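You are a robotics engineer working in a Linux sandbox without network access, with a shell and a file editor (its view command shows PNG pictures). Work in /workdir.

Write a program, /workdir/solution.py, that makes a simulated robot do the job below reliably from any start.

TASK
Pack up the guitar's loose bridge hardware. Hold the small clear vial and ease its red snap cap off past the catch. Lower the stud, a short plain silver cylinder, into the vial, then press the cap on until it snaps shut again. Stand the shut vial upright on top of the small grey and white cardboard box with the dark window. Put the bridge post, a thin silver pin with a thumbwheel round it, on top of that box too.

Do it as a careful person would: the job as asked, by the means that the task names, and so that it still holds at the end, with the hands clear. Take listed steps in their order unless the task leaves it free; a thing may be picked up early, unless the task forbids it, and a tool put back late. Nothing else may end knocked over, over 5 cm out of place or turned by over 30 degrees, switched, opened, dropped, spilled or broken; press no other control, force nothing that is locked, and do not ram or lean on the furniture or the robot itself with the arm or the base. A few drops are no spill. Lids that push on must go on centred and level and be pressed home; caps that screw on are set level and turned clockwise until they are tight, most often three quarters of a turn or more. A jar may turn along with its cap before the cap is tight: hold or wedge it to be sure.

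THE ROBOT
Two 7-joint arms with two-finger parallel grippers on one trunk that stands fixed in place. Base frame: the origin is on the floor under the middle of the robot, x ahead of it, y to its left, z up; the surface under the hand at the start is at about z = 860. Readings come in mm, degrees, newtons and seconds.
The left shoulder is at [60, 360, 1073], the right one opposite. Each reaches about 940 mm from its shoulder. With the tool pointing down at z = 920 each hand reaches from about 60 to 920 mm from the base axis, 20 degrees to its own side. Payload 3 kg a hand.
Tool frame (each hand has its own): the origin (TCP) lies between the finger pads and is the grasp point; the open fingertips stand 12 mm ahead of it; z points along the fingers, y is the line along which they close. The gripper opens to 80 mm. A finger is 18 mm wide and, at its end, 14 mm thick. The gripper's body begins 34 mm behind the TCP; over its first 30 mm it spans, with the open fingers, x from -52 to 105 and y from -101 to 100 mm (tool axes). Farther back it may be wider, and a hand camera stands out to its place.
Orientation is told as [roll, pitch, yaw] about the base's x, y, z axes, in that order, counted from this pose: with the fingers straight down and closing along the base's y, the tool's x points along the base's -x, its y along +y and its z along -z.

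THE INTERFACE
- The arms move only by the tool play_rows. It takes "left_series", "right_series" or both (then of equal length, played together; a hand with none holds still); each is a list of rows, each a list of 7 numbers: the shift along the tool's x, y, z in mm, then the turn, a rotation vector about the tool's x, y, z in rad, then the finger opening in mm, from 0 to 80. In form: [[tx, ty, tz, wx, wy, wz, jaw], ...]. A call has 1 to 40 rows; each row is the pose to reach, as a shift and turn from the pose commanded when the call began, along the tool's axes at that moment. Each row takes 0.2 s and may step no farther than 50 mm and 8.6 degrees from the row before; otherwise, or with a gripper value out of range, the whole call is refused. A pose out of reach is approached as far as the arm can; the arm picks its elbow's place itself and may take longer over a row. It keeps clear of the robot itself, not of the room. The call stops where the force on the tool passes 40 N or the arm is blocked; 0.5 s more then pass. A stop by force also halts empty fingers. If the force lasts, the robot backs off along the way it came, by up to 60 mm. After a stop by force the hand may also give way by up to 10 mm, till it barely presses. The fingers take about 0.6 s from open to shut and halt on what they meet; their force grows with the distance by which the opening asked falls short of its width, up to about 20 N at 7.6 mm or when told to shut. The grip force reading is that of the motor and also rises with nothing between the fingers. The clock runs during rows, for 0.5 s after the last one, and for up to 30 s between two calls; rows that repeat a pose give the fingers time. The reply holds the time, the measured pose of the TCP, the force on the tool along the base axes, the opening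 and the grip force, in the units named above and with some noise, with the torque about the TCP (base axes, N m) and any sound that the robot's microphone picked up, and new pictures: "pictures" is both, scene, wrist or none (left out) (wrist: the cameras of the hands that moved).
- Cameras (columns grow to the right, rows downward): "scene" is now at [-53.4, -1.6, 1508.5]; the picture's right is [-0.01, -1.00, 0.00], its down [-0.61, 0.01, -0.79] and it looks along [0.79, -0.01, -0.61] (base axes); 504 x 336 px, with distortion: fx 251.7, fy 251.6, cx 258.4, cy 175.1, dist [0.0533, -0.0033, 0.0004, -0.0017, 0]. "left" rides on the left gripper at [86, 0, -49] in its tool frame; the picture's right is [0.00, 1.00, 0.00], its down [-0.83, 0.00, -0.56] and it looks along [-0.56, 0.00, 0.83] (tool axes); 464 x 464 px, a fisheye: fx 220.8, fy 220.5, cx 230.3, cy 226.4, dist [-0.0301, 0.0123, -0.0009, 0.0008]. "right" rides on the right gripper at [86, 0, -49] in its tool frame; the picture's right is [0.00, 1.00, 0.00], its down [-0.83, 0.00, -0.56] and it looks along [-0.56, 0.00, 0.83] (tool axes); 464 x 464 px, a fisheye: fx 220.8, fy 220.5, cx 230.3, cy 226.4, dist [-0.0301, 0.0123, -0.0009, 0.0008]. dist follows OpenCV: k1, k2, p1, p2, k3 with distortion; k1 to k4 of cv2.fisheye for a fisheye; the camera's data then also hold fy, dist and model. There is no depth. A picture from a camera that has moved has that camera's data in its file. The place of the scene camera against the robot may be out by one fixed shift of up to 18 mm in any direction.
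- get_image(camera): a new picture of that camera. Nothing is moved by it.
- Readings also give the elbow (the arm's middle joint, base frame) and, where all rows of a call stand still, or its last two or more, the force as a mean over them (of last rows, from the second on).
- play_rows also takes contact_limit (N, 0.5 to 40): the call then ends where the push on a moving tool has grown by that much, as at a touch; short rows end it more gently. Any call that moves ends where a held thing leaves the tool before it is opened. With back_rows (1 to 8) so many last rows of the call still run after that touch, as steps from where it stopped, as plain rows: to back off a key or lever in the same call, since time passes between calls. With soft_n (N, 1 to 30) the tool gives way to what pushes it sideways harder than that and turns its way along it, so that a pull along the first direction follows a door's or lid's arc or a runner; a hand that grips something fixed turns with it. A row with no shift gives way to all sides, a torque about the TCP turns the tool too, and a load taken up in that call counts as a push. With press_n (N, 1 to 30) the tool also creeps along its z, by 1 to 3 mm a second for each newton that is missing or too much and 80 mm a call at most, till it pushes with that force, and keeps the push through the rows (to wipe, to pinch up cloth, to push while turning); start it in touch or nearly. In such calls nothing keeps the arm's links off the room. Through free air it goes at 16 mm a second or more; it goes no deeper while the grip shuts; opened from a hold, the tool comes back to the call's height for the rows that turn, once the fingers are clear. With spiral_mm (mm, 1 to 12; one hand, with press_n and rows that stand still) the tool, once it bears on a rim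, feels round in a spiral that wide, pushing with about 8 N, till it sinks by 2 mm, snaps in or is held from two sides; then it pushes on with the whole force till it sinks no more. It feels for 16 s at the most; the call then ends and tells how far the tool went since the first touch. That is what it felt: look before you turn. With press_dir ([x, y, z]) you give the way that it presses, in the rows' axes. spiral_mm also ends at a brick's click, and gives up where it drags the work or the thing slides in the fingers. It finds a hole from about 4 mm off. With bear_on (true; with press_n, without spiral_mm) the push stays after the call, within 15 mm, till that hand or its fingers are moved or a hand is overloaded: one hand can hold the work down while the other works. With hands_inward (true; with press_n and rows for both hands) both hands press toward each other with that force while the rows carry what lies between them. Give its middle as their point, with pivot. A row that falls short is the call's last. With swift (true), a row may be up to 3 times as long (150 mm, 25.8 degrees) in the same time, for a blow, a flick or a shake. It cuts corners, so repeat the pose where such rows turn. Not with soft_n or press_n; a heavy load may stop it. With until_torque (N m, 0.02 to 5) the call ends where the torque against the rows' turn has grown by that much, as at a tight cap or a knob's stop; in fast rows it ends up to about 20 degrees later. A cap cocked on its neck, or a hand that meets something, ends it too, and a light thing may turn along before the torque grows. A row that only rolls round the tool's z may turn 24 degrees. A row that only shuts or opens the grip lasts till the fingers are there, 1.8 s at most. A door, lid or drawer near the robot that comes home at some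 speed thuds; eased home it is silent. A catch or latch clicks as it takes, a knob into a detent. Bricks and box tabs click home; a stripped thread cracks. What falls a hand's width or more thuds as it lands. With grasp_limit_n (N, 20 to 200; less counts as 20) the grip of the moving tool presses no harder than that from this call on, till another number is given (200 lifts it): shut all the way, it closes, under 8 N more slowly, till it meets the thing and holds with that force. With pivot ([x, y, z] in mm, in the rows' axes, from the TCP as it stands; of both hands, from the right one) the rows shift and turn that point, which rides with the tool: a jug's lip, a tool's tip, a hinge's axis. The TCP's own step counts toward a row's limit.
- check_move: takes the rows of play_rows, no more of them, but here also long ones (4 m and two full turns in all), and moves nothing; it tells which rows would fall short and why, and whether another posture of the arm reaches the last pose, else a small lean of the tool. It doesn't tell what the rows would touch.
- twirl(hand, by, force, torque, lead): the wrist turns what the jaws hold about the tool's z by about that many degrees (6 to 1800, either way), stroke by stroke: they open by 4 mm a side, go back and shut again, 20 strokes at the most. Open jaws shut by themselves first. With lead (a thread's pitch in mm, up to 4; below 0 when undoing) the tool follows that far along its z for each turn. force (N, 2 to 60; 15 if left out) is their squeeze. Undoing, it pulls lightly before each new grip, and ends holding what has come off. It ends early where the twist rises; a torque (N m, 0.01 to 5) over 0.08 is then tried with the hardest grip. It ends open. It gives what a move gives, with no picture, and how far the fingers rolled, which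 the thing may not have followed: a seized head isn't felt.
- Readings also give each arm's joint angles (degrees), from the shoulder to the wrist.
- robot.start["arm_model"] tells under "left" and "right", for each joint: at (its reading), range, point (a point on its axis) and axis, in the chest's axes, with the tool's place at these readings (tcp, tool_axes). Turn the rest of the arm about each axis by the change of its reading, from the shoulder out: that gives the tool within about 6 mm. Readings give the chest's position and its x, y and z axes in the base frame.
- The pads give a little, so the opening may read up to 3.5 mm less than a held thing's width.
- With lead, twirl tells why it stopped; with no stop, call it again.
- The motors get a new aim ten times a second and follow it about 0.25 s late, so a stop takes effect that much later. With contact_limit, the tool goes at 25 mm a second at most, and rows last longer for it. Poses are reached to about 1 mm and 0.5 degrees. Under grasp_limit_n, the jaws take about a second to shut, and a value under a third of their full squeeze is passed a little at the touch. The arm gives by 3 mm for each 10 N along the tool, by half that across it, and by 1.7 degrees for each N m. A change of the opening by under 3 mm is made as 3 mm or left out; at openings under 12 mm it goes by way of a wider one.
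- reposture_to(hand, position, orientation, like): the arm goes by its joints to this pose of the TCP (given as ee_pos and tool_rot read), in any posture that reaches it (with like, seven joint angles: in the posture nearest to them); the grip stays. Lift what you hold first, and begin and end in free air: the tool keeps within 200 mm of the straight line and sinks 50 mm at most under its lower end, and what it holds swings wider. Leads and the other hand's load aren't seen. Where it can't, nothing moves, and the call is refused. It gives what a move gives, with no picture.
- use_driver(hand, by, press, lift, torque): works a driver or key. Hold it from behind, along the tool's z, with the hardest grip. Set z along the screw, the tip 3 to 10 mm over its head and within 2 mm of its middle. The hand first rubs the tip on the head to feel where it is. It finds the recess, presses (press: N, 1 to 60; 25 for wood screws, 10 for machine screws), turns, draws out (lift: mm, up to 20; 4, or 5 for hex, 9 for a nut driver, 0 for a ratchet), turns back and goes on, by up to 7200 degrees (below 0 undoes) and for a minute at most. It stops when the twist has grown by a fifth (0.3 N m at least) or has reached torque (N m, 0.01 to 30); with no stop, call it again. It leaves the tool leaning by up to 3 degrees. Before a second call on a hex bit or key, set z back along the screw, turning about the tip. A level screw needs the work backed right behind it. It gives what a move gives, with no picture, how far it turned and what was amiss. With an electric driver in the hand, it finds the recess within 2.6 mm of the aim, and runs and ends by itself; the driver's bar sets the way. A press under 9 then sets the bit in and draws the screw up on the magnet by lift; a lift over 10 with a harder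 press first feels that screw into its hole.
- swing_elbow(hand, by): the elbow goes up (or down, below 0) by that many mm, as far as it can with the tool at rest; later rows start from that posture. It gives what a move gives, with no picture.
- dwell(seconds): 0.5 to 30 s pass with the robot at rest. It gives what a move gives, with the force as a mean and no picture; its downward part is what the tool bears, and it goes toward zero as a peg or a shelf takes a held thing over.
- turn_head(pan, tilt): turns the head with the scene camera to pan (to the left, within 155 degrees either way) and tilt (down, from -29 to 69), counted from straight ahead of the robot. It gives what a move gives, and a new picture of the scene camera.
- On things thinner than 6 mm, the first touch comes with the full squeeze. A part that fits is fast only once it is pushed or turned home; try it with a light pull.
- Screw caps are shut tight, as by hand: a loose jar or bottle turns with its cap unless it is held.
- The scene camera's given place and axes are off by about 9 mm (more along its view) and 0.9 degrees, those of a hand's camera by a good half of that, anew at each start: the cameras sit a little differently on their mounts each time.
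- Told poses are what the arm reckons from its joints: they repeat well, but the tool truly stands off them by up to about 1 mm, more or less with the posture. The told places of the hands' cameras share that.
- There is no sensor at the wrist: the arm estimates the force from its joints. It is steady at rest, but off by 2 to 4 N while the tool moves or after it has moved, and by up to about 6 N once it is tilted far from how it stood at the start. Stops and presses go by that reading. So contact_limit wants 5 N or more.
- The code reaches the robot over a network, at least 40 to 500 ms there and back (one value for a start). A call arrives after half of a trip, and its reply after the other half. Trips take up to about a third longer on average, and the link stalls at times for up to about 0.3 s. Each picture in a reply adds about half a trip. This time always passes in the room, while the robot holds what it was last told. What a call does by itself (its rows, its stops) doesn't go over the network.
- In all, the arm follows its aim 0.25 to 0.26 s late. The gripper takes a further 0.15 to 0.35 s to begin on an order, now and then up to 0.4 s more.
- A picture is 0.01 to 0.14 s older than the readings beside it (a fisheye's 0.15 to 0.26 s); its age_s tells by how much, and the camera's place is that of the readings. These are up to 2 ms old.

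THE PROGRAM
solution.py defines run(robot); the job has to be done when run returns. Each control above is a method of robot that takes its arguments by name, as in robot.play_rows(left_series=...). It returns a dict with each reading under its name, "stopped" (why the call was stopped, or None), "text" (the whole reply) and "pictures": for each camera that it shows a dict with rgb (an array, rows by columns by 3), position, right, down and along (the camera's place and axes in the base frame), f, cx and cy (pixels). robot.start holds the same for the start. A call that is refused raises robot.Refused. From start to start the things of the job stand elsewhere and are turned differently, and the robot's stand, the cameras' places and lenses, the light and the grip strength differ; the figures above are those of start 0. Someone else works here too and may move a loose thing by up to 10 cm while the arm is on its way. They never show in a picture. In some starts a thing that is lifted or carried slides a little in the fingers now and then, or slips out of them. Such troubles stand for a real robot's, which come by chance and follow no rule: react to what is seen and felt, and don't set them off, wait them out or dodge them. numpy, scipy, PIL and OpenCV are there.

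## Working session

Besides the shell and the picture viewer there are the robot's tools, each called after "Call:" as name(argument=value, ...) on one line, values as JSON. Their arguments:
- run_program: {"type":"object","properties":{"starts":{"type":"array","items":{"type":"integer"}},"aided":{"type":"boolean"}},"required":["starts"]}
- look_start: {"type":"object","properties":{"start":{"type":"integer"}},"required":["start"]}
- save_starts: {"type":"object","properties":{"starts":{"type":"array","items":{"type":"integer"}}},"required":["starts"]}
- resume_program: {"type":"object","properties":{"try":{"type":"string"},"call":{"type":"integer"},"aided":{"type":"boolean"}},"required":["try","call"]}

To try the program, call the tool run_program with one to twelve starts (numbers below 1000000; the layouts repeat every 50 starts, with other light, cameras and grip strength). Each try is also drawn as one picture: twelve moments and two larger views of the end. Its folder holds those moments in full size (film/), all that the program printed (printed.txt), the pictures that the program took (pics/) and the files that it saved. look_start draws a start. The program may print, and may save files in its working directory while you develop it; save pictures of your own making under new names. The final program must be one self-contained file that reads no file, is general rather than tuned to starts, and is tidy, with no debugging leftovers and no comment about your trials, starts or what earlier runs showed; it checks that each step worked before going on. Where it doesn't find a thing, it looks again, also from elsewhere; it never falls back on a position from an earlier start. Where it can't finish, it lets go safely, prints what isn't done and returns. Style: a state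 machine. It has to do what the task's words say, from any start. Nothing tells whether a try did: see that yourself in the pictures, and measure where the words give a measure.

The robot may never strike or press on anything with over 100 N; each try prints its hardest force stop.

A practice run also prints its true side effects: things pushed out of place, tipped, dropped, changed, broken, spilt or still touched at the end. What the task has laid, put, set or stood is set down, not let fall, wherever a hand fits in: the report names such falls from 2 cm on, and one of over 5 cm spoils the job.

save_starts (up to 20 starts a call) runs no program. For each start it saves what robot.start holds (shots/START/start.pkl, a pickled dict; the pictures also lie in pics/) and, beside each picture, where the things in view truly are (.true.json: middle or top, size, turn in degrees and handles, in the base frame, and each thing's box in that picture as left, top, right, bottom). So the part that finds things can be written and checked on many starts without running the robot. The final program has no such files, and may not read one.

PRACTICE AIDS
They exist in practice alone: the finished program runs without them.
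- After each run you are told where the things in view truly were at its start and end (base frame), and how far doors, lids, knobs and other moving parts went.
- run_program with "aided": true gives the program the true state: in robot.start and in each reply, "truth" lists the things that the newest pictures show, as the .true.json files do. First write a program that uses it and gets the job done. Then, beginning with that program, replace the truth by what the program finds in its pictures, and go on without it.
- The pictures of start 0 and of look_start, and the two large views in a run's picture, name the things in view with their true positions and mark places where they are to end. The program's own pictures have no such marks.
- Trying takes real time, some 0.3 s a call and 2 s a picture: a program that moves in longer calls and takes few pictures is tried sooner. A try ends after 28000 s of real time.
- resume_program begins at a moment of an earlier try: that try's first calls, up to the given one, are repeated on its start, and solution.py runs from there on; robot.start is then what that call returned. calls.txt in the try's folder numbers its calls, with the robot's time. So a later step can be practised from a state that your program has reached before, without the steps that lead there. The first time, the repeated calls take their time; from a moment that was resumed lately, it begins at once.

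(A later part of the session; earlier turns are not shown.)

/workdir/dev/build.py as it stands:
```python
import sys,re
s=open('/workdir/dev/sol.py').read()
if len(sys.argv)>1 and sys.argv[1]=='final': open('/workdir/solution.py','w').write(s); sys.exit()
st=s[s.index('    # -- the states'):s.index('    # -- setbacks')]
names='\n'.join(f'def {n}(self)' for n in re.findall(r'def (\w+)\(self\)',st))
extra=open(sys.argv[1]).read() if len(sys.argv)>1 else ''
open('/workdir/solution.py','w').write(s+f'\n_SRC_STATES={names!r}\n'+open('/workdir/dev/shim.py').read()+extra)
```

Call:
run_program(starts=[3007,3058,3109,3160,3211,3262,3313,3364,3415,3466,3517,3568])

```text
start 3007: the program ran to its end; ended at 323 s after 158 calls; force stops 0; side effects: none; picture: runs/033_start3007/film.png
truly, at the start (base frame, mm): fret wire vial middle [500.0, 100.0, 878.0], turned -90.0 degrees; tailpiece stud middle [797.0, -210.0, 868.0], turned -90.0 degrees; bridge box middle [748.0, -262.0, 876.0], turned -68.0 degrees; bridge post middle [505.0, 236.0, 867.0], turned 14.0 degrees; unfinished guitar body middle [548.0, -340.0, 899.0], turned -95.0 degrees; test box toggle switch middle [703.0, -130.0, 908.0], turned to 32.0 degrees (shut 32.0, open -32.0); body routing template middle [470.0, -238.0, 868.0], turned -90.0 degrees; maple headstock veneer middle [695.0, 380.0, 861.0], turned -93.0 degrees; red vial cap middle [500.0, 100.0, 902.0], turned -90.0 degrees; black humbucker pickup middle [820.0, 220.0, 869.0], turned -69.0 degrees; box flap middle [723.0, -203.0, 877.0], turned to -0.0 degrees (shut 0.0, open 150.0); cavity cover template middle [645.0, -50.0, 862.0], turned -90.0 degrees; test box level knob middle [752.0, -78.0, 903.0], turned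 to 0.0 degrees (shut 0.0, open 270.0); green pencil middle [609.0, -467.0, 925.0], turned 121.0 degrees; pickup test box middle [739.0, -103.0, 880.0], turned -122.0 degrees; glue brush middle [800.0, 420.0, 867.0], turned -77.0 degrees
truly, at the end (base frame, mm): fret wire vial middle [761.0, -298.0, 911.0], turned 90.0 degrees; tailpiece stud middle [762.0, -298.0, 904.0], turned 93.0 degrees; bridge box middle [748.0, -262.0, 876.0], turned -68.0 degrees; bridge post middle [733.0, -222.0, 900.0], turned 107.0 degrees; red vial cap middle [761.0, -298.0, 935.0], turned 90.0 degrees; box flap middle [723.0, -203.0, 877.0], turned to 0.0 degrees (shut 0.0, open 150.0); test box toggle switch middle [703.0, -130.0, 908.0], turned to 32.0 degrees (shut 32.0, open -32.0); pickup test box middle [739.0, -103.0, 880.0], turned -122.0 degrees; test box level knob middle [752.0, -78.0, 903.0], turned to 0.0 degrees (shut 0.0, open 270.0); drill chuck key middle [732.0, -351.0, 869.0], turned -180.0 degrees; small yellow screwdriver middle [743.0, -367.0, 866.0], turned 43.0 degrees; amber screwdriver middle [764.0, -371.0, 868.0], turned 53.0 degrees; long steel ruler middle [922.0, -314.0, 886.0], turned -107.0 degrees; vernier caliper middle [662.0, -42.0, 866.0], turned -106.0 degrees; cavity cover template middle [645.0, -50.0, 862.0], turned -90.0 degrees; black centre punch middle [756.0, -424.0, 865.0], turned -123.0 degrees
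truly, parts that move: test box toggle switch turns from 32 (shut) to -32 (open) degrees: 32 at the start, 32 to 32 on the way, 32 at the end; box flap turns from 0 (shut) to 150 (open) degrees: -0 at the start, -0 to -0 on the way, 0 at the end; test box level knob turns from 0 (shut) to 270 (open) degrees: 0 at the start, 0 to 0 on the way, 0 at the end; middle bench drawer slides from 0 (shut) to 340 (open) mm: 0 at the start, 0 to 0 on the way, 0 at the end; caliper slider slides from 0 (shut) to 110 (open) mm: -0 at the start, -0 to -0 on the way, -0 at the end; bench lamp switch turns from -28 (shut) to 28 (open) degrees: 28 at the start, 28 to 28 on the way, 28 at the end; ceiling spotlight switch turns from -28 (shut) to 28 (open) degrees: 28 at the start, 28 to 28 on the way, 28 at the end; notebook cover turns from 0 (shut) to 175 (open) degrees: -0 at the start, -0 to -0 on the way, -0 at the end
The job is done.

start 3058: the program ran to its end; ended at 290 s after 184 calls; force stops 0; side effects: none; picture: runs/033_start3058/film.png
truly, at the start (base frame, mm): fret wire vial middle [500.0, 50.0, 878.0], turned -90.0 degrees; tailpiece stud middle [797.0, -260.0, 868.0], turned -90.0 degrees; bridge box middle [748.0, -312.0, 876.0], turned -68.0 degrees; bridge post middle [462.0, 355.0, 867.0], turned -48.0 degrees; unfinished guitar body middle [548.0, -390.0, 899.0], turned -95.0 degrees; box flap middle [723.0, -253.0, 877.0], turned to -0.0 degrees (shut 0.0, open 150.0); body routing template middle [471.0, -288.0, 868.0], turned -90.0 degrees; maple headstock veneer middle [695.0, 330.0, 861.0], turned -93.0 degrees; green pencil middle [609.0, -517.0, 925.0], turned 121.0 degrees; drill chuck key middle [732.0, -400.0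, 869.0], turned -180.0 degrees; test box level knob middle [752.0, -128.0, 903.0], turned to 0.0 degrees (shut 0.0, open 270.0); red vial cap middle [500.0, 50.0, 902.0], turned -90.0 degrees; pickup test box middle [739.0, -153.0, 880.0], turned -122.0 degrees; small yellow screwdriver middle [743.0, -416.0, 866.0], turned 43.0 degrees; cavity cover template middle [645.0, -100.0, 862.0], turned -90.0 degrees; glue brush middle [800.0, 371.0, 867.0], turned -77.0 degrees
truly, at the end (base frame, mm): fret wire vial middle [761.0, -347.0, 911.0], turned 89.0 degrees; tailpiece stud middle [761.0, -347.0, 904.0], turned 97.0 degrees; bridge box middle [748.0, -312.0, 876.0], turned -68.0 degrees; bridge post middle [732.0, -271.0, 900.0], turned 110.0 degrees; red vial cap middle [761.0, -347.0, 935.0], turned 90.0 degrees; box flap middle [723.0, -253.0, 877.0], turned to 0.0 degrees (shut 0.0, open 150.0); test box toggle switch middle [703.0, -180.0, 908.0], turned to 32.0 degrees (shut 32.0, open -32.0); pickup test box middle [739.0, -153.0, 880.0], turned -122.0 degrees; test box level knob middle [752.0, -128.0, 903.0], turned to 0.0 degrees (shut 0.0, open 270.0); drill chuck key middle [732.0, -400.0, 869.0], turned -180.0 degrees; small yellow screwdriver middle [743.0, -416.0, 866.0], turned 43.0 degrees; amber screwdriver middle [764.0, -420.0, 868.0], turned 53.0 degrees; long steel ruler middle [922.0, -364.0, 886.0], turned -107.0 degrees; vernier caliper middle [662.0, -92.0, 866.0], turned -106.0 degrees; cavity cover template middle [645.0, -100.0, 862.0], turned -90.0 degrees; black centre punch middle [757.0, -473.0, 865.0], turned -123.0 degrees
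truly, parts that move: box flap turns from 0 (shut) to 150 (open) degrees: -0 at the start, -0 to -0 on the way, 0 at the end; test box level knob turns from 0 (shut) to 270 (open) degrees: 0 at the start, 0 to 0 on the way, 0 at the end; middle bench drawer slides from 0 (shut) to 340 (open) mm: 0 at the start, 0 to 0 on the way, 0 at the end; test box toggle switch turns from 32 (shut) to -32 (open) degrees: 32 at the start, 32 to 32 on the way, 32 at the end; caliper slider slides from 0 (shut) to 110 (open) mm: -0 at the start, -0 to -0 on the way, -0 at the end; right bench drawer slides from 0 (shut) to 340 (open) mm: 62 at the start, 62 to 62 on the way, 62 at the end; notebook cover turns from 0 (shut) to 175 (open) degrees: -0 at the start, -0 to -0 on the way, -0 at the end
The job is done.

start 3109: the program ran to its end; ended at 261 s after 161 calls; force stops 0; side effects: none; picture: runs/033_start3109/film.png
truly, at the start (base frame, mm): fret wire vial middle [500.0, 50.0, 878.0], turned -90.0 degrees; tailpiece stud middle [797.0, -260.0, 868.0], turned -90.0 degrees; bridge box middle [748.0, -312.0, 876.0], turned -68.0 degrees; bridge post middle [410.0, 231.0, 867.0], turned -42.0 degrees; red vial cap middle [500.0, 50.0, 902.0], turned -90.0 degrees; unfinished guitar body middle [548.0, -390.0, 899.0], turned -95.0 degrees; box flap middle [723.0, -253.0, 877.0], turned to -0.0 degrees (shut 0.0, open 150.0); maple headstock veneer middle [695.0, 330.0, 861.0], turned -93.0 degrees; body routing template middle [470.0, -288.0, 868.0], turned -90.0 degrees; green pencil middle [609.0, -517.0, 925.0], turned 121.0 degrees; drill chuck key middle [732.0, -401.0, 869.0], turned -180.0 degrees; test box level knob middle [752.0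, -128.0, 903.0], turned to 0.0 degrees (shut 0.0, open 270.0); pickup test box middle [739.0, -153.0, 880.0], turned -122.0 degrees; small yellow screwdriver middle [743.0, -417.0, 866.0], turned 43.0 degrees; cavity cover template middle [645.0, -100.0, 862.0], turned -90.0 degrees; amber screwdriver middle [764.0, -421.0, 868.0], turned 53.0 degrees
truly, at the end (base frame, mm): fret wire vial middle [763.0, -348.0, 911.0], turned 90.0 degrees; tailpiece stud middle [763.0, -348.0, 904.0], turned 98.0 degrees; bridge box middle [748.0, -312.0, 876.0], turned -68.0 degrees; bridge post middle [732.0, -273.0, 900.0], turned 111.0 degrees; red vial cap middle [763.0, -348.0, 935.0], turned 91.0 degrees; box flap middle [723.0, -253.0, 877.0], turned to -0.0 degrees (shut 0.0, open 150.0); test box toggle switch middle [703.0, -180.0, 908.0], turned to 32.0 degrees (shut 32.0, open -32.0); pickup test box middle [739.0, -153.0, 880.0], turned -122.0 degrees; test box level knob middle [752.0, -128.0, 903.0], turned to 0.0 degrees (shut 0.0, open 270.0); drill chuck key middle [732.0, -401.0, 869.0], turned -180.0 degrees; small yellow screwdriver middle [743.0, -417.0, 866.0], turned 43.0 degrees; amber screwdriver middle [764.0, -421.0, 868.0], turned 53.0 degrees; long steel ruler middle [922.0, -364.0, 886.0], turned -107.0 degrees; cavity cover template middle [645.0, -100.0, 862.0], turned -90.0 degrees; vernier caliper middle [662.0, -92.0, 866.0], turned -106.0 degrees; black centre punch middle [756.0, -474.0, 865.0], turned -123.0 degrees
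truly, parts that move: box flap turns from 0 (shut) to 150 (open) degrees: -0 at the start, -0 to -0 on the way, -0 at the end; test box level knob turns from 0 (shut) to 270 (open) degrees: 0 at the start, 0 to 0 on the way, 0 at the end; test box toggle switch turns from 32 (shut) to -32 (open) degrees: 32 at the start, 32 to 32 on the way, 32 at the end; caliper slider slides from 0 (shut) to 110 (open) mm: -0 at the start, -0 to -0 on the way, -0 at the end; middle bench drawer slides from 0 (shut) to 340 (open) mm: 0 at the start, 0 to 0 on the way, 0 at the end; ceiling spotlight switch turns from -28 (shut) to 28 (open) degrees: 28 at the start, 28 to 28 on the way, 28 at the end; bench lamp switch turns from -28 (shut) to 28 (open) degrees: 28 at the start, 28 to 28 on the way, 28 at the end; right bench drawer slides from 0 (shut) to 340 (open) mm: 62 at the start, 62 to 62 on the way, 62 at the end
The job is done.

start 3160: the program ran to its end; ended at 297 s after 183 calls; force stops 0; side effects: none; picture: runs/033_start3160/film.png
truly, at the start (base frame, mm): fret wire vial middle [500.0, 100.0, 878.0], turned -90.0 degrees; tailpiece stud middle [797.0, -210.0, 868.0], turned -90.0 degrees; bridge box middle [748.0, -262.0, 876.0], turned -68.0 degrees; bridge post middle [597.0, 447.0, 867.0], turned 63.0 degrees; red vial cap middle [500.0, 100.0, 902.0], turned -90.0 degrees; body routing template middle [470.0, -238.0, 868.0], turned -90.0 degrees; unfinished guitar body middle [548.0, -340.0, 899.0], turned -95.0 degrees; maple headstock veneer middle [695.0, 380.0, 861.0], turned -93.0 degrees; caliper slider middle [684.0, 11.0, 867.0], slid to -0.0 (shut 0.0, open 110.0); green pencil middle [609.0, -467.0, 925.0],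 turned 121.0 degrees; black humbucker pickup middle [820.0, 220.0, 869.0], turned -69.0 degrees; vernier caliper middle [662.0, -42.0, 866.0], turned -106.0 degrees; box flap middle [723.0, -203.0, 877.0], turned to -0.0 degrees (shut 0.0, open 150.0); cavity cover template middle [645.0, -50.0, 862.0], turned -90.0 degrees; glue brush middle [800.0, 420.0, 867.0], turned -77.0 degrees; drill chuck key middle [732.0, -351.0, 869.0], turned -180.0 degrees
truly, at the end (base frame, mm): fret wire vial middle [763.0, -298.0, 911.0], turned 73.0 degrees; tailpiece stud middle [762.0, -298.0, 904.0], turned 91.0 degrees; bridge box middle [748.0, -262.0, 876.0], turned -68.0 degrees; bridge post middle [736.0, -237.0, 900.0], turned -67.0 degrees; red vial cap middle [763.0, -298.0, 935.0], turned 59.0 degrees; box flap middle [723.0, -203.0, 877.0], turned to -0.0 degrees (shut 0.0, open 150.0); test box toggle switch middle [703.0, -130.0, 908.0], turned to 32.0 degrees (shut 32.0, open -32.0); pickup test box middle [739.0, -103.0, 880.0], turned -122.0 degrees; test box level knob middle [752.0, -78.0, 903.0], turned to 0.0 degrees (shut 0.0, open 270.0); drill chuck key middle [732.0, -351.0, 869.0], turned -180.0 degrees; small yellow screwdriver middle [743.0, -367.0, 866.0], turned 43.0 degrees; amber screwdriver middle [764.0, -371.0, 868.0], turned 53.0 degrees; long steel ruler middle [922.0, -314.0, 886.0], turned -107.0 degrees; vernier caliper middle [662.0, -42.0, 866.0], turned -106.0 degrees; cavity cover template middle [645.0, -50.0, 862.0], turned -90.0 degrees; black centre punch middle [756.0, -424.0, 865.0], turned -123.0 degrees
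truly, parts that move: caliper slider slides from 0 (shut) to 110 (open) mm: -0 at the start, -0 to -0 on the way, -0 at the end; box flap turns from 0 (shut) to 150 (open) degrees: -0 at the start, -0 to -0 on the way, -0 at the end; middle bench drawer slides from 0 (shut) to 340 (open) mm: 0 at the start, 0 to 0 on the way, 0 at the end; test box toggle switch turns from 32 (shut) to -32 (open) degrees: 32 at the start, 32 to 32 on the way, 32 at the end; test box level knob turns from 0 (shut) to 270 (open) degrees: 0 at the start, 0 to 0 on the way, 0 at the end; notebook cover turns from 0 (shut) to 175 (open) degrees: -0 at the start, -0 to -0 on the way, -0 at the end; right bench drawer slides from 0 (shut) to 340 (open) mm: 62 at the start, 62 to 62 on the way, 62 at the end
The job is done.

start 3211: the program ran to its end; ended at 608 s after 355 calls; force stops 0; side effects: none; picture: runs/033_start3211/film.png
truly, at the start (base frame, mm): fret wire vial middle [450.0, 50.0, 878.0], turned -90.0 degrees; tailpiece stud middle [747.0, -260.0, 868.0], turned -90.0 degrees; bridge box middle [698.0, -312.0, 876.0], turned -68.0 degrees; bridge post middle [542.0, 405.0, 867.0], turned 174.0 degrees; unfinished guitar body middle [498.0, -390.0, 899.0], turned -95.0 degrees; red vial cap middle [450.0, 50.0, 902.0], turned -90.0 degrees; black humbucker pickup middle [770.0, 170.0, 869.0], turned -69.0 degrees; test box toggle switch middle [653.0, -180.0, 908.0], turned to 32.0 degrees (shut 32.0, open -32.0); maple headstock veneer middle [645.0, 330.0, 861.0], turned -93.0 degrees; body routing template middle [421.0, -288.0, 868.0], turned -90.0 degrees; green pencil middle [559.0, -517.0, 925.0], turned 121.0 degrees; box flap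 middle [673.0, -253.0, 877.0], turned to -0.0 degrees (shut 0.0, open 150.0); caliper slider middle [634.0, -39.0, 867.0], slid to -0.0 (shut 0.0, open 110.0); cream humbucker pickup middle [845.0, 170.0, 869.0], turned -103.0 degrees; glue brush middle [750.0, 371.0, 867.0], turned -77.0 degrees; test box level knob middle [702.0, -128.0, 903.0], turned to 0.0 degrees (shut 0.0, open 270.0)
truly, at the end (base frame, mm): fret wire vial middle [711.0, -347.0, 911.0], turned 92.0 degrees; tailpiece stud middle [710.0, -348.0, 904.0], turned 81.0 degrees; bridge box middle [698.0, -312.0, 876.0], turned -68.0 degrees; bridge post middle [685.0, -277.0, 901.0], turned 81.0 degrees; red vial cap middle [711.0, -347.0, 935.0], turned -34.0 degrees; box flap middle [673.0, -253.0, 877.0], turned to 0.0 degrees (shut 0.0, open 150.0); test box toggle switch middle [653.0, -180.0, 908.0], turned to 32.0 degrees (shut 32.0, open -32.0); pickup test box middle [689.0, -153.0, 880.0], turned -122.0 degrees; test box level knob middle [702.0, -128.0, 903.0], turned to 0.0 degrees (shut 0.0, open 270.0); drill chuck key middle [682.0, -400.0, 869.0], turned -180.0 degrees; small yellow screwdriver middle [693.0, -416.0, 866.0], turned 43.0 degrees; amber screwdriver middle [714.0, -420.0, 868.0], turned 53.0 degrees; long steel ruler middle [872.0, -364.0, 886.0], turned -107.0 degrees; vernier caliper middle [612.0, -92.0, 866.0], turned -106.0 degrees; cavity cover template middle [595.0, -100.0, 862.0], turned -90.0 degrees; black centre punch middle [707.0, -473.0, 865.0], turned -123.0 degrees
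truly, parts that move: test box toggle switch turns from 32 (shut) to -32 (open) degrees: 32 at the start, 32 to 32 on the way, 32 at the end; box flap turns from 0 (shut) to 150 (open) degrees: -0 at the start, -0 to -0 on the way, 0 at the end; caliper slider slides from 0 (shut) to 110 (open) mm: -0 at the start, -0 to -0 on the way, -0 at the end; test box level knob turns from 0 (shut) to 270 (open) degrees: 0 at the start, 0 to 0 on the way, 0 at the end; middle bench drawer slides from 0 (shut) to 340 (open) mm: 0 at the start, 0 to 0 on the way, 0 at the end; ceiling spotlight switch turns from -28 (shut) to 28 (open) degrees: 28 at the start, 28 to 28 on the way, 28 at the end; bench lamp switch turns from -28 (shut) to 28 (open) degrees: 28 at the start, 28 to 28 on the way, 28 at the end; notebook cover turns from 0 (shut) to 175 (open) degrees: -0 at the start, -0 to -0 on the way, -0 at the end
shut_vial: the cap slipped out of the right hand
shut_vial: the cap slipped out of the right hand
set_aside: the cap slipped out of the right hand
put_post: the post slipped out of the right hand
The job is done.

start 3262: the program ran to its end; ended at 467 s after 227 calls; force stops 0; side effects: none; picture: runs/033_start3262/film.png
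truly, at the start (base frame, mm): fret wire vial middle [450.0, 50.0, 878.0], turned -90.0 degrees; tailpiece stud middle [747.0, -260.0, 868.0], turned -90.0 degrees; bridge box middle [698.0, -312.0, 876.0], turned -68.0 degrees; bridge post middle [467.0, 199.0, 867.0], turned -12.0 degrees; green pencil middle [559.0, -517.0, 925.0], turned 121.0 degrees; unfinished guitar body middle [498.0, -390.0, 899.0], turned -95.0 degrees; red vial cap middle [450.0, 50.0, 902.0], turned -90.0 degrees; black humbucker pickup middle [770.0, 170.0, 869.0], turned -69.0 degrees; caliper slider middle [634.0, -39.0, 867.0], slid to -0.0 (shut 0.0, open 110.0); drill chuck key middle [682.0, -400.0, 869.0], turned -180.0 degrees; maple headstock veneer middle [645.0, 330.0, 861.0], turned -93.0 degrees; small yellow screwdriver middle [693.0, -416.0, 866.0], turned 43.0 degrees; amber screwdriver middle [714.0, -420.0, 868.0], turned 53.0 degrees; body routing template middle [421.0, -288.0, 868.0], turned -90.0 degrees; box flap middle [673.0, -253.0, 877.0], turned to -0.0 degrees (shut 0.0, open 150.0); black centre punch middle [707.0, -473.0, 865.0], turned -123.0 degrees
truly, at the end (base frame, mm): fret wire vial middle [710.0, -346.0, 911.0], turned 90.0 degrees; tailpiece stud middle [709.0, -346.0, 904.0], turned 97.0 degrees; bridge box middle [698.0, -312.0, 876.0], turned -68.0 degrees; bridge post middle [683.0, -279.0, 900.0], turned -159.0 degrees; red vial cap middle [710.0, -346.0, 935.0], turned 90.0 degrees; box flap middle [673.0, -253.0, 877.0], turned to 0.0 degrees (shut 0.0, open 150.0); test box toggle switch middle [653.0, -180.0, 908.0], turned to 32.0 degrees (shut 32.0, open -32.0); pickup test box middle [689.0, -153.0, 880.0], turned -122.0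 degrees; test box level knob middle [702.0, -128.0, 903.0], turned to 0.0 degrees (shut 0.0, open 270.0); drill chuck key middle [682.0, -400.0, 869.0], turned -180.0 degrees; small yellow screwdriver middle [693.0, -416.0, 866.0], turned 43.0 degrees; amber screwdriver middle [714.0, -420.0, 868.0], turned 53.0 degrees; long steel ruler middle [872.0, -364.0, 886.0], turned -107.0 degrees; vernier caliper middle [612.0, -92.0, 866.0], turned -106.0 degrees; cavity cover template middle [595.0, -100.0, 862.0], turned -90.0 degrees; black centre punch middle [707.0, -473.0, 865.0], turned -123.0 degrees
truly, parts that move: caliper slider slides from 0 (shut) to 110 (open) mm: -0 at the start, -0 to -0 on the way, -0 at the end; box flap turns from 0 (shut) to 150 (open) degrees: -0 at the start, -0 to -0 on the way, 0 at the end; test box toggle switch turns from 32 (shut) to -32 (open) degrees: 32 at the start, 32 to 32 on the way, 32 at the end; test box level knob turns from 0 (shut) to 270 (open) degrees: 0 at the start, 0 to 0 on the way, 0 at the end; middle bench drawer slides from 0 (shut) to 340 (open) mm: 0 at the start, 0 to 0 on the way, 0 at the end; ceiling spotlight switch turns from -28 (shut) to 28 (open) degrees: 28 at the start, 28 to 28 on the way, 28 at the end; notebook cover turns from 0 (shut) to 175 (open) degrees: -0 at the start, -0 to -0 on the way, -0 at the end
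take_post: the fingers didn't get round the post
put_post: the post slipped out of the right hand
take_post: the right hand fell short of [457. 346. 958.  60.   0.]
The job is done.

start 3313: the program ran to its end; ended at 459 s after 277 calls; force stops 0; side effects: none; picture: runs/033_start3313/film.png
truly, at the start (base frame, mm): fret wire vial middle [450.0, 50.0, 878.0], turned -90.0 degrees; tailpiece stud middle [747.0, -260.0, 868.0], turned -90.0 degrees; bridge box middle [698.0, -312.0, 876.0], turned -68.0 degrees; bridge post middle [431.0, 99.0, 867.0], turned 94.0 degrees; red vial cap middle [450.0, 50.0, 902.0], turned -90.0 degrees; body routing template middle [420.0, -288.0, 868.0], turned -90.0 degrees; unfinished guitar body middle [498.0, -390.0, 899.0], turned -95.0 degrees; caliper slider middle [634.0, -39.0, 867.0], slid to -0.0 (shut 0.0, open 110.0); black humbucker pickup middle [770.0, 170.0, 869.0], turned -69.0 degrees; vernier caliper middle [612.0, -92.0, 866.0], turned -106.0 degrees; box flap middle [673.0, -253.0, 877.0], turned to -0.0 degrees (shut 0.0, open 150.0); test box level knob middle [702.0, -128.0, 903.0], turned to 0.0 degrees (shut 0.0, open 270.0); cavity cover template middle [595.0, -100.0, 862.0], turned -90.0 degrees; pickup test box middle [689.0, -153.0, 880.0], turned -122.0 degrees; green pencil middle [559.0, -517.0, 925.0], turned 121.0 degrees; maple headstock veneer middle [645.0, 330.0, 861.0], turned -93.0 degrees
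truly, at the end (base frame, mm): fret wire vial middle [710.0, -348.0, 911.0], turned 94.0 degrees; tailpiece stud middle [710.0, -348.0, 904.0], turned -35.0 degrees; bridge box middle [698.0, -312.0, 876.0], turned -68.0 degrees; bridge post middle [686.0, -286.0, 900.0], turned -77.0 degrees; red vial cap middle [710.0, -348.0, 935.0], turned 90.0 degrees; box flap middle [674.0, -253.0, 877.0], turned to -0.0 degrees (shut 0.0, open 150.0); test box toggle switch middle [653.0, -180.0, 908.0], turned to 32.0 degrees (shut 32.0, open -32.0); pickup test box middle [689.0, -153.0, 880.0], turned -122.0 degrees; test box level knob middle [702.0, -128.0, 903.0], turned to 0.0 degrees (shut 0.0, open 270.0); drill chuck key middle [682.0, -401.0, 869.0], turned -180.0 degrees; small yellow screwdriver middle [693.0, -417.0, 866.0], turned 43.0 degrees; amber screwdriver middle [714.0, -421.0, 868.0], turned 53.0 degrees; long steel ruler middle [872.0, -364.0, 886.0], turned -107.0 degrees; vernier caliper middle [612.0, -92.0, 866.0], turned -106.0 degrees; cavity cover template middle [595.0, -100.0, 862.0], turned -90.0 degrees; black centre punch middle [706.0, -474.0, 865.0], turned -123.0 degrees
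truly, parts that move: caliper slider slides from 0 (shut) to 110 (open) mm: -0 at the start, -0 to -0 on the way, -0 at the end; box flap turns from 0 (shut) to 150 (open) degrees: -0 at the start, -0 to -0 on the way, -0 at the end; test box level knob turns from 0 (shut) to 270 (open) degrees: 0 at the start, 0 to 0 on the way, 0 at the end; middle bench drawer slides from 0 (shut) to 340 (open) mm: 0 at the start, 0 to 0 on the way, 0 at the end; test box toggle switch turns from 32 (shut) to -32 (open) degrees: 32 at the start, 32 to 32 on the way, 32 at the end; ceiling spotlight switch turns from -28 (shut) to 28 (open) degrees: 28 at the start, 28 to 28 on the way, 28 at the end; bench lamp switch turns from -28 (shut) to 28 (open) degrees: 28 at the start, 28 to 28 on the way, 28 at the end; notebook cover turns from 0 (shut) to 175 (open) degrees: -0 at the start, -0 to -0 on the way, -0 at the end
insert_stud: the stud slipped out of the right hand
tip_up: the fingers didn't get round the stud
tip_up: the fingers didn't get round the stud
tip_up: the fingers didn't get round the stud
tip_up: the fingers didn't get round the stud
The job is done.

start 3364: the program ran to its end; ended at 297 s after 178 calls; force stops 0; side effects: none; picture: runs/033_start3364/film.png
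truly, at the start (base frame, mm): fret wire vial middle [500.0, 150.0, 878.0], turned -90.0 degrees; tailpiece stud middle [797.0, -160.0, 868.0], turned -90.0 degrees; bridge box middle [748.0, -212.0, 876.0], turned -68.0 degrees; bridge post middle [583.0, 304.0, 867.0], turned 42.0 degrees; unfinished guitar body middle [548.0, -290.0, 899.0], turned -95.0 degrees; red vial cap middle [500.0, 150.0, 902.0], turned -90.0 degrees; body routing template middle [471.0, -188.0, 868.0], turned -90.0 degrees; green pencil middle [609.0, -417.0, 925.0], turned 121.0 degrees; box flap middle [723.0, -153.0, 877.0], turned to -0.0 degrees (shut 0.0, open 150.0); drill chuck key middle [732.0, -300.0, 869.0], turned -180.0 degrees; small yellow screwdriver middle [743.0, -316.0, 866.0], turned 43.0 degrees; amber screwdriver middle [764.0, -320.0, 868.0], turned 53.0 degrees; cavity cover template middle [645.0, 0.0, 862.0], turned -90.0 degrees; pickup test box middle [739.0, -53.0, 880.0], turned -122.0 degrees; test box level knob middle [752.0, -28.0, 903.0], turned to 0.0 degrees (shut 0.0, open 270.0); black centre punch middle [757.0, -373.0, 865.0], turned -123.0 degrees
truly, at the end (base frame, mm): fret wire vial middle [762.0, -249.0, 911.0], turned 73.0 degrees; tailpiece stud middle [761.0, -250.0, 904.0], turned 87.0 degrees; bridge box middle [748.0, -212.0, 876.0], turned -68.0 degrees; bridge post middle [731.0, -173.0, 900.0], turned 110.0 degrees; red vial cap middle [762.0, -249.0, 935.0], turned 72.0 degrees; box flap middle [724.0, -154.0, 877.0], turned to -0.0 degrees (shut 0.0, open 150.0); test box toggle switch middle [703.0, -80.0, 908.0], turned to 32.0 degrees (shut 32.0, open -32.0); pickup test box middle [739.0, -53.0, 880.0], turned -122.0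 degrees; test box level knob middle [752.0, -28.0, 903.0], turned to 0.0 degrees (shut 0.0, open 270.0); drill chuck key middle [732.0, -300.0, 869.0], turned -180.0 degrees; small yellow screwdriver middle [743.0, -316.0, 866.0], turned 43.0 degrees; amber screwdriver middle [764.0, -320.0, 868.0], turned 53.0 degrees; long steel ruler middle [922.0, -264.0, 886.0], turned -107.0 degrees; vernier caliper middle [662.0, 8.0, 866.0], turned -106.0 degrees; cavity cover template middle [645.0, 0.0, 862.0], turned -90.0 degrees; black centre punch middle [757.0, -373.0, 865.0], turned -123.0 degrees
truly, parts that move: box flap turns from 0 (shut) to 150 (open) degrees: -0 at the start, -0 to -0 on the way, -0 at the end; test box level knob turns from 0 (shut) to 270 (open) degrees: 0 at the start, 0 to 0 on the way, 0 at the end; caliper slider slides from 0 (shut) to 110 (open) mm: -0 at the start, -0 to -0 on the way, -0 at the end; middle bench drawer slides from 0 (shut) to 340 (open) mm: 0 at the start, 0 to 0 on the way, 0 at the end; test box toggle switch turns from 32 (shut) to -32 (open) degrees: 32 at the start, 32 to 32 on the way, 32 at the end; bench lamp switch turns from -28 (shut) to 28 (open) degrees: 28 at the start, 28 to 28 on the way, 28 at the end; ceiling spotlight switch turns from -28 (shut) to 28 (open) degrees: 28 at the start, 28 to 28 on the way, 28 at the end; notebook cover turns from 0 (shut) to 175 (open) degrees: -0 at the start, -0 to -0 on the way, -0 at the end
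The job is done.

start 3415: the program ran to its end; ended at 366 s after 216 calls; force stops 0; side effects: none; picture: runs/033_start3415/film.png
truly, at the start (base frame, mm): fret wire vial middle [550.0, 100.0, 878.0], turned -90.0 degrees; tailpiece stud middle [847.0, -210.0, 868.0], turned -90.0 degrees; bridge box middle [798.0, -262.0, 876.0], turned -68.0 degrees; bridge post middle [629.0, 139.0, 867.0], turned 158.0 degrees; unfinished guitar body middle [598.0, -340.0, 899.0], turned -95.0 degrees; green pencil middle [659.0, -467.0, 925.0], turned 121.0 degrees; body routing template middle [520.0, -238.0, 868.0], turned -90.0 degrees; red vial cap middle [550.0, 100.0, 902.0], turned -90.0 degrees; box flap middle [773.0, -203.0, 877.0], turned to -0.0 degrees (shut 0.0, open 150.0); drill chuck key middle [782.0, -351.0, 869.0], turned -180.0 degrees; small yellow screwdriver middle [793.0, -367.0, 866.0], turned 43.0 degrees; amber screwdriver middle [814.0, -371.0, 868.0], turned 53.0 degrees; black centre punch middle [806.0, -424.0, 865.0], turned -123.0 degrees; pickup test box middle [789.0, -103.0, 880.0], turned -122.0 degrees; test box level knob middle [802.0, -78.0, 903.0], turned to 0.0 degrees (shut 0.0, open 270.0); cavity cover template middle [695.0, -50.0, 862.0], turned -90.0 degrees
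truly, at the end (base frame, mm): fret wire vial middle [812.0, -297.0, 911.0], turned 93.0 degrees; tailpiece stud middle [814.0, -297.0, 904.0], turned -67.0 degrees; bridge box middle [798.0, -262.0, 876.0], turned -68.0 degrees; bridge post middle [780.0, -224.0, 900.0], turned 109.0 degrees; red vial cap middle [812.0, -297.0, 935.0], turned 88.0 degrees; box flap middle [773.0, -203.0, 877.0], turned to -0.0 degrees (shut 0.0, open 150.0); test box toggle switch middle [753.0, -130.0, 908.0], turned to 32.0 degrees (shut 32.0, open -32.0); pickup test box middle [789.0, -103.0, 880.0], turned -122.0 degrees; test box level knob middle [802.0, -78.0, 903.0], turned to 0.0 degrees (shut 0.0, open 270.0); drill chuck key middle [782.0, -351.0, 869.0], turned -180.0 degrees; small yellow screwdriver middle [793.0, -367.0, 866.0], turned 43.0 degrees; amber screwdriver middle [814.0, -371.0, 868.0], turned 53.0 degrees; long steel ruler middle [972.0, -314.0, 886.0], turned -107.0 degrees; vernier caliper middle [712.0, -43.0, 866.0], turned -106.0 degrees; cavity cover template middle [695.0, -50.0, 862.0], turned -90.0 degrees; black centre punch middle [806.0, -424.0, 865.0], turned -123.0 degrees
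truly, parts that move: box flap turns from 0 (shut) to 150 (open) degrees: -0 at the start, -0 to -0 on the way, -0 at the end; test box level knob turns from 0 (shut) to 270 (open) degrees: 0 at the start, 0 to 0 on the way, 0 at the end; middle bench drawer slides from 0 (shut) to 340 (open) mm: 0 at the start, 0 to 0 on the way, 0 at the end; caliper slider slides from 0 (shut) to 110 (open) mm: -0 at the start, -0 to -0 on the way, -0 at the end; test box toggle switch turns from 32 (shut) to -32 (open) degrees: 32 at the start, 32 to 32 on the way, 32 at the end; notebook cover turns from 0 (shut) to 175 (open) degrees: -0 at the start, -0 to -0 on the way, -0 at the end; right bench drawer slides from 0 (shut) to 340 (open) mm: 62 at the start, 62 to 62 on the way, 62 at the end
insert_stud: the stud slipped out of the right hand
check_stud: the stud isn't in the vial
The job is done.

start 3466: the program ran to its end; ended at 748 s after 377 calls; force stops 0; side effects: none; picture: runs/033_start3466/film.png
truly, at the start (base frame, mm): fret wire vial middle [500.0, 100.0, 878.0], turned -90.0 degrees; tailpiece stud middle [797.0, -210.0, 868.0], turned -90.0 degrees; bridge box middle [748.0, -262.0, 876.0], turned -68.0 degrees; bridge post middle [397.0, 292.0, 867.0], turned -147.0 degrees; unfinished guitar body middle [548.0, -340.0, 899.0], turned -95.0 degrees; body routing template middle [470.0, -238.0, 868.0], turned -90.0 degrees; green pencil middle [609.0, -467.0, 925.0], turned 121.0 degrees; red vial cap middle [500.0, 100.0, 902.0], turned -90.0 degrees; drill chuck key middle [732.0, -351.0, 869.0], turned -180.0 degrees; box flap middle [723.0, -203.0, 877.0], turned to -0.0 degrees (shut 0.0, open 150.0); small yellow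 screwdriver middle [743.0, -367.0, 866.0], turned 43.0 degrees; amber screwdriver middle [764.0, -371.0, 868.0], turned 53.0 degrees; black centre punch middle [756.0, -424.0, 865.0], turned -123.0 degrees; cavity cover template middle [645.0, -50.0, 862.0], turned -90.0 degrees; pickup test box middle [739.0, -103.0, 880.0], turned -122.0 degrees; caliper slider middle [684.0, 11.0, 867.0], slid to -0.0 (shut 0.0, open 110.0)
truly, at the end (base frame, mm): fret wire vial middle [761.0, -297.0, 911.0], turned 91.0 degrees; tailpiece stud middle [761.0, -297.0, 904.0], turned 88.0 degrees; bridge box middle [748.0, -262.0, 876.0], turned -68.0 degrees; bridge post middle [737.0, -229.0, 901.0], turned -35.0 degrees; red vial cap middle [761.0, -297.0, 935.0], turned 133.0 degrees; box flap middle [723.0, -203.0, 877.0], turned to 0.0 degrees (shut 0.0, open 150.0); test box toggle switch middle [703.0, -130.0, 908.0], turned to 32.0 degrees (shut 32.0, open -32.0); pickup test box middle [739.0, -103.0, 880.0], turned -122.0 degrees; test box level knob middle [752.0, -78.0, 903.0], turned to 0.0 degrees (shut 0.0, open 270.0); drill chuck key middle [732.0, -351.0, 869.0], turned -180.0 degrees; small yellow screwdriver middle [743.0, -367.0, 866.0], turned 43.0 degrees; amber screwdriver middle [764.0, -371.0, 868.0], turned 53.0 degrees; long steel ruler middle [922.0, -314.0, 886.0], turned -107.0 degrees; cavity cover template middle [645.0, -50.0, 862.0], turned -90.0 degrees; vernier caliper middle [662.0, -42.0, 866.0], turned -106.0 degrees; black centre punch middle [756.0, -424.0, 865.0], turned -123.0 degrees
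truly, parts that move: box flap turns from 0 (shut) to 150 (open) degrees: -0 at the start, -0 to -0 on the way, 0 at the end; caliper slider slides from 0 (shut) to 110 (open) mm: -0 at the start, -0 to -0 on the way, 0 at the end; middle bench drawer slides from 0 (shut) to 340 (open) mm: 0 at the start, 0 to 0 on the way, 0 at the end; test box toggle switch turns from 32 (shut) to -32 (open) degrees: 32 at the start, 32 to 32 on the way, 32 at the end; test box level knob turns from 0 (shut) to 270 (open) degrees: 0 at the start, 0 to 0 on the way, 0 at the end; ceiling spotlight switch turns from -28 (shut) to 28 (open) degrees: 28 at the start, 28 to 28 on the way, 28 at the end; bench lamp switch turns from -28 (shut) to 28 (open) degrees: 28 at the start, 28 to 28 on the way, 28 at the end; notebook cover turns from 0 (shut) to 175 (open) degrees: -0 at the start, -0 to -0 on the way, -0 at the end
park: the cap slipped out of the right hand
shut_vial: the cap slipped out of the right hand
put_post: the post slipped out of the right hand
put_post: the post slipped out of the right hand
take_post: the post is no longer where it was
The job is done.

start 3517: the program ran to its end; ended at 278 s after 162 calls; force stops 0; side effects: none; picture: runs/033_start3517/film.png
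truly, at the start (base frame, mm): fret wire vial middle [500.0, 100.0, 878.0], turned -90.0 degrees; tailpiece stud middle [797.0, -210.0, 868.0], turned -90.0 degrees; bridge box middle [748.0, -262.0, 876.0], turned -68.0 degrees; bridge post middle [460.0, 171.0, 867.0], turned -49.0 degrees; unfinished guitar body middle [548.0, -340.0, 899.0], turned -95.0 degrees; red vial cap middle [500.0, 100.0, 902.0], turned -90.0 degrees; green pencil middle [609.0, -467.0, 925.0], turned 121.0 degrees; body routing template middle [471.0, -238.0, 868.0], turned -90.0 degrees; drill chuck key middle [732.0, -350.0, 869.0], turned -180.0 degrees; box flap middle [723.0, -203.0, 877.0], turned to -0.0 degrees (shut 0.0, open 150.0); small yellow screwdriver middle [743.0, -366.0, 866.0], turned 43.0 degrees; amber screwdriver middle [764.0, -370.0, 868.0], turned 53.0 degrees; black centre punch middle [757.0, -423.0, 865.0], turned -123.0 degrees; caliper slider middle [684.0, 11.0, 867.0], slid to -0.0 (shut 0.0, open 110.0); pickup test box middle [739.0, -103.0, 880.0], turned -122.0 degrees; maple headstock veneer middle [695.0, 380.0, 861.0], turned -93.0 degrees
truly, at the end (base frame, mm): fret wire vial middle [761.0, -299.0, 911.0], turned 89.0 degrees; tailpiece stud middle [760.0, -299.0, 904.0], turned 93.0 degrees; bridge box middle [748.0, -262.0, 876.0], turned -68.0 degrees; bridge post middle [732.0, -222.0, 900.0], turned 112.0 degrees; red vial cap middle [761.0, -299.0, 935.0], turned 90.0 degrees; box flap middle [724.0, -203.0, 877.0], turned to -0.0 degrees (shut 0.0, open 150.0); test box toggle switch middle [703.0, -130.0, 908.0], turned to 32.0 degrees (shut 32.0, open -32.0); pickup test box middle [739.0, -103.0, 880.0], turned -122.0 degrees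; test box level knob middle [752.0, -78.0, 903.0], turned to 0.0 degrees (shut 0.0, open 270.0); drill chuck key middle [732.0, -350.0, 869.0], turned -180.0 degrees; small yellow screwdriver middle [743.0, -366.0, 866.0], turned 43.0 degrees; amber screwdriver middle [764.0, -370.0, 868.0], turned 53.0 degrees; long steel ruler middle [922.0, -314.0, 886.0], turned -107.0 degrees; cavity cover template middle [645.0, -50.0, 862.0], turned -90.0 degrees; vernier caliper middle [662.0, -42.0, 866.0], turned -106.0 degrees; black centre punch middle [757.0, -423.0, 865.0], turned -123.0 degrees
truly, parts that move: box flap turns from 0 (shut) to 150 (open) degrees: -0 at the start, -0 to -0 on the way, -0 at the end; caliper slider slides from 0 (shut) to 110 (open) mm: -0 at the start, -0 to -0 on the way, -0 at the end; middle bench drawer slides from 0 (shut) to 340 (open) mm: 0 at the start, 0 to 0 on the way, 0 at the end; test box level knob turns from 0 (shut) to 270 (open) degrees: 0 at the start, 0 to 0 on the way, 0 at the end; test box toggle switch turns from 32 (shut) to -32 (open) degrees: 32 at the start, 32 to 32 on the way, 32 at the end; ceiling spotlight switch turns from -28 (shut) to 28 (open) degrees: 28 at the start, 28 to 28 on the way, 28 at the end; notebook cover turns from 0 (shut) to 175 (open) degrees: -0 at the start, -0 to -0 on the way, -0 at the end; right bench drawer slides from 0 (shut) to 340 (open) mm: 62 at the start, 62 to 62 on the way, 62 at the end
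The job is done.

start 3568: the program ran to its end; ended at 319 s after 166 calls; force stops 0; side effects: none; picture: runs/033_start3568/film.png
truly, at the start (base frame, mm): fret wire vial middle [500.0, 100.0, 878.0], turned -90.0 degrees; tailpiece stud middle [797.0, -210.0, 868.0], turned -90.0 degrees; bridge box middle [748.0, -262.0, 876.0], turned -68.0 degrees; bridge post middle [573.0, 106.0, 867.0], turned 31.0 degrees; green pencil middle [609.0, -467.0, 925.0], turned 121.0 degrees; unfinished guitar body middle [548.0, -340.0, 899.0], turned -95.0 degrees; red vial cap middle [500.0, 100.0, 902.0], turned -90.0 degrees; maple headstock veneer middle [695.0, 380.0, 861.0], turned -93.0 degrees; drill chuck key middle [732.0, -351.0, 869.0], turned -180.0 degrees; small yellow screwdriver middle [743.0, -367.0, 866.0], turned 43.0 degrees; amber screwdriver middle [764.0, -371.0, 868.0], turned 53.0 degrees; box flap middle [723.0, -203.0, 877.0], turned to -0.0 degrees (shut 0.0, open 150.0); black humbucker pickup middle [820.0, 220.0, 869.0], turned -69.0 degrees; body routing template middle [470.0, -238.0, 868.0], turned -90.0 degrees; black centre punch middle [756.0, -424.0, 865.0], turned -123.0 degrees; glue brush middle [800.0, 420.0, 867.0], turned -77.0 degrees
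truly, at the end (base frame, mm): fret wire vial middle [762.0, -299.0, 911.0], turned 91.0 degrees; tailpiece stud middle [761.0, -300.0, 904.0], turned 93.0 degrees; bridge box middle [748.0, -262.0, 876.0], turned -68.0 degrees; bridge post middle [730.0, -223.0, 900.0], turned 115.0 degrees; red vial cap middle [762.0, -299.0, 935.0], turned 92.0 degrees; box flap middle [723.0, -203.0, 877.0], turned to -0.0 degrees (shut 0.0, open 150.0); test box toggle switch middle [703.0, -130.0, 908.0], turned to 32.0 degrees (shut 32.0, open -32.0); pickup test box middle [739.0, -103.0, 880.0], turned -122.0 degrees; test box level knob middle [752.0, -78.0, 903.0], turned to 0.0 degrees (shut 0.0, open 270.0); drill chuck key middle [732.0, -351.0, 869.0], turned -180.0 degrees; small yellow screwdriver middle [743.0, -367.0, 866.0], turned 43.0 degrees; amber screwdriver middle [764.0, -371.0, 868.0], turned 53.0 degrees; long steel ruler middle [922.0, -314.0, 886.0], turned -107.0 degrees; vernier caliper middle [662.0, -42.0, 866.0], turned -106.0 degrees; cavity cover template middle [645.0, -50.0, 862.0], turned -90.0 degrees; black centre punch middle [756.0, -424.0, 865.0], turned -123.0 degrees
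truly, parts that move: box flap turns from 0 (shut) to 150 (open) degrees: -0 at the start, -0 to -0 on the way, -0 at the end; middle bench drawer slides from 0 (shut) to 340 (open) mm: 0 at the start, 0 to 0 on the way, 0 at the end; caliper slider slides from 0 (shut) to 110 (open) mm: -0 at the start, -0 to -0 on the way, -0 at the end; test box level knob turns from 0 (shut) to 270 (open) degrees: 0 at the start, 0 to 0 on the way, 0 at the end; test box toggle switch turns from 32 (shut) to -32 (open) degrees: 32 at the start, 32 to 32 on the way, 32 at the end; bench lamp switch turns from -28 (shut) to 28 (open) degrees: 28 at the start, 28 to 28 on the way, 28 at the end; ceiling spotlight switch turns from -28 (shut) to 28 (open) degrees: 28 at the start, 28 to 28 on the way, 28 at the end; notebook cover turns from 0 (shut) to 175 (open) degrees: -0 at the start, -0 to -0 on the way, -0 at the end
The job is done.
```

```bash
cd /workdir/runs/033_start3313; ls . | head; grep -n "" calls.txt | sed -n '1,3p;110,215p' | cut -c1-170
```

```text
calls.txt
film
film.png
pics
printed.txt
solution.py
1:1 2.0 s play_rows
2:2 2.1 s get_image
3:3 3.8 s play_rows
110:110 166.3 s play_rows
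111:111 166.4 s get_image
112:112 174.8 s play_rows
113:113 174.8 s get_image
114:114 176.7 s play_rows
115:115 177.7 s play_rows
116:116 178.7 s play_rows
117:117 182.5 s play_rows
118:118 184.1 s play_rows
119:119 185.7 s play_rows
120:120 187.7 s play_rows
121:121 190.1 s play_rows
122:122 190.2 s get_image
123:123 191.9 s play_rows
124:124 195.1 s play_rows
125:125 198.8 s play_rows
126:126 199.6 s play_rows
127:127 200.9 s play_rows
128:128 201.9 s play_rows
129:129 203.2 s play_rows
130:130 204.3 s play_rows
131:131 204.4 s get_image
132:132 210.9 s play_rows
133:133 213.5 s play_rows
134:134 213.6 s get_image
135:135 214.6 s play_rows
136:136 215.6 s play_rows
137:137 217.6 s play_rows
138:138 219.2 s play_rows
139:139 219.9 s play_rows
140:140 221.6 s play_rows
141:141 224.0 s play_rows
142:142 224.1 s get_image
143:143 226.7 s play_rows
144:144 229.3 s play_rows
145:145 229.4 s get_image
146:146 230.5 s play_rows
147:147 232.1 s play_rows
148:148 234.0 s play_rows
149:149 234.8 s play_rows
150:150 236.4 s play_rows
151:151 238.8 s play_rows
152:152 238.9 s get_image
153:153 241.5 s play_rows
154:154 244.1 s play_rows
155:155 244.2 s get_image
156:156 245.3 s play_rows
157:157 246.2 s play_rows
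158:158 247.2 s play_rows
159:159 249.1 s play_rows
160:160 251.2 s play_rows
161:161 251.9 s play_rows
162:162 253.5 s play_rows
163:163 255.9 s play_rows
164:164 256.0 s get_image
165:165 258.7 s play_rows
166:166 261.3 s play_rows
167:167 261.5 s get_image
168:168 262.6 s play_rows
169:169 263.6 s play_rows
170:170 264.6 s play_rows
171:171 266.4 s play_rows
172:172 268.5 s play_rows
173:173 269.2 s play_rows
174:174 271.0 s play_rows
175:175 273.4 s play_rows
176:176 273.5 s get_image
177:177 276.2 s play_rows
178:178 278.8 s play_rows
179:179 278.9 s get_image
180:180 279.9 s play_rows
181:181 281.7 s play_rows
182:182 284.9 s play_rows
183:183 285.7 s play_rows
184:184 287.3 s play_rows
185:185 288.5 s play_rows
186:186 291.9 s play_rows
187:187 293.4 s play_rows
188:188 298.4 s play_rows
189:189 299.3 s play_rows
190:190 300.9 s play_rows
191:191 302.1 s play_rows
192:192 303.3 s play_rows
193:193 305.3 s play_rows
194:194 305.4 s get_image
195:195 308.1 s play_rows
196:196 310.5 s play_rows
197:197 310.6 s get_image
198:198 311.6 s play_rows
199:199 312.6 s play_rows
200:200 314.6 s play_rows
201:201 316.0 s play_rows
202:202 317.6 s play_rows
203:203 319.7 s play_rows
204:204 324.6 s play_rows
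205:205 327.2 s play_rows
206:206 332.9 s play_rows
207:207 332.9 s get_image
208:208 335.8 s play_rows
209:209 336.9 s play_rows
210:210 340.3 s play_rows
211:211 341.9 s play_rows
212:212 342.9 s play_rows
213:213 344.5 s play_rows
214:214 344.6 s get_image
215:215 346.2 s play_rows
```

```bash
cd /workdir/dev; python3 build.py; cd /workdir/runs/033_start3313/pics; ls | grep png | sed -n '28,50p' | tr '\n' ' '
```

```text
115_right.png 117_right.png 119_right.png 122_right.png 124_right.png 126_right.png 128_right.png 130_right.png 133_right.png 136_right.png 138_right.png 149_right.png 159_right.png 163_right.png 172_right.png 175_right.png 183_right.png 186_right.png 196_right.png 199_right.png 209_right.png 213_right.png 229_right.png 
```

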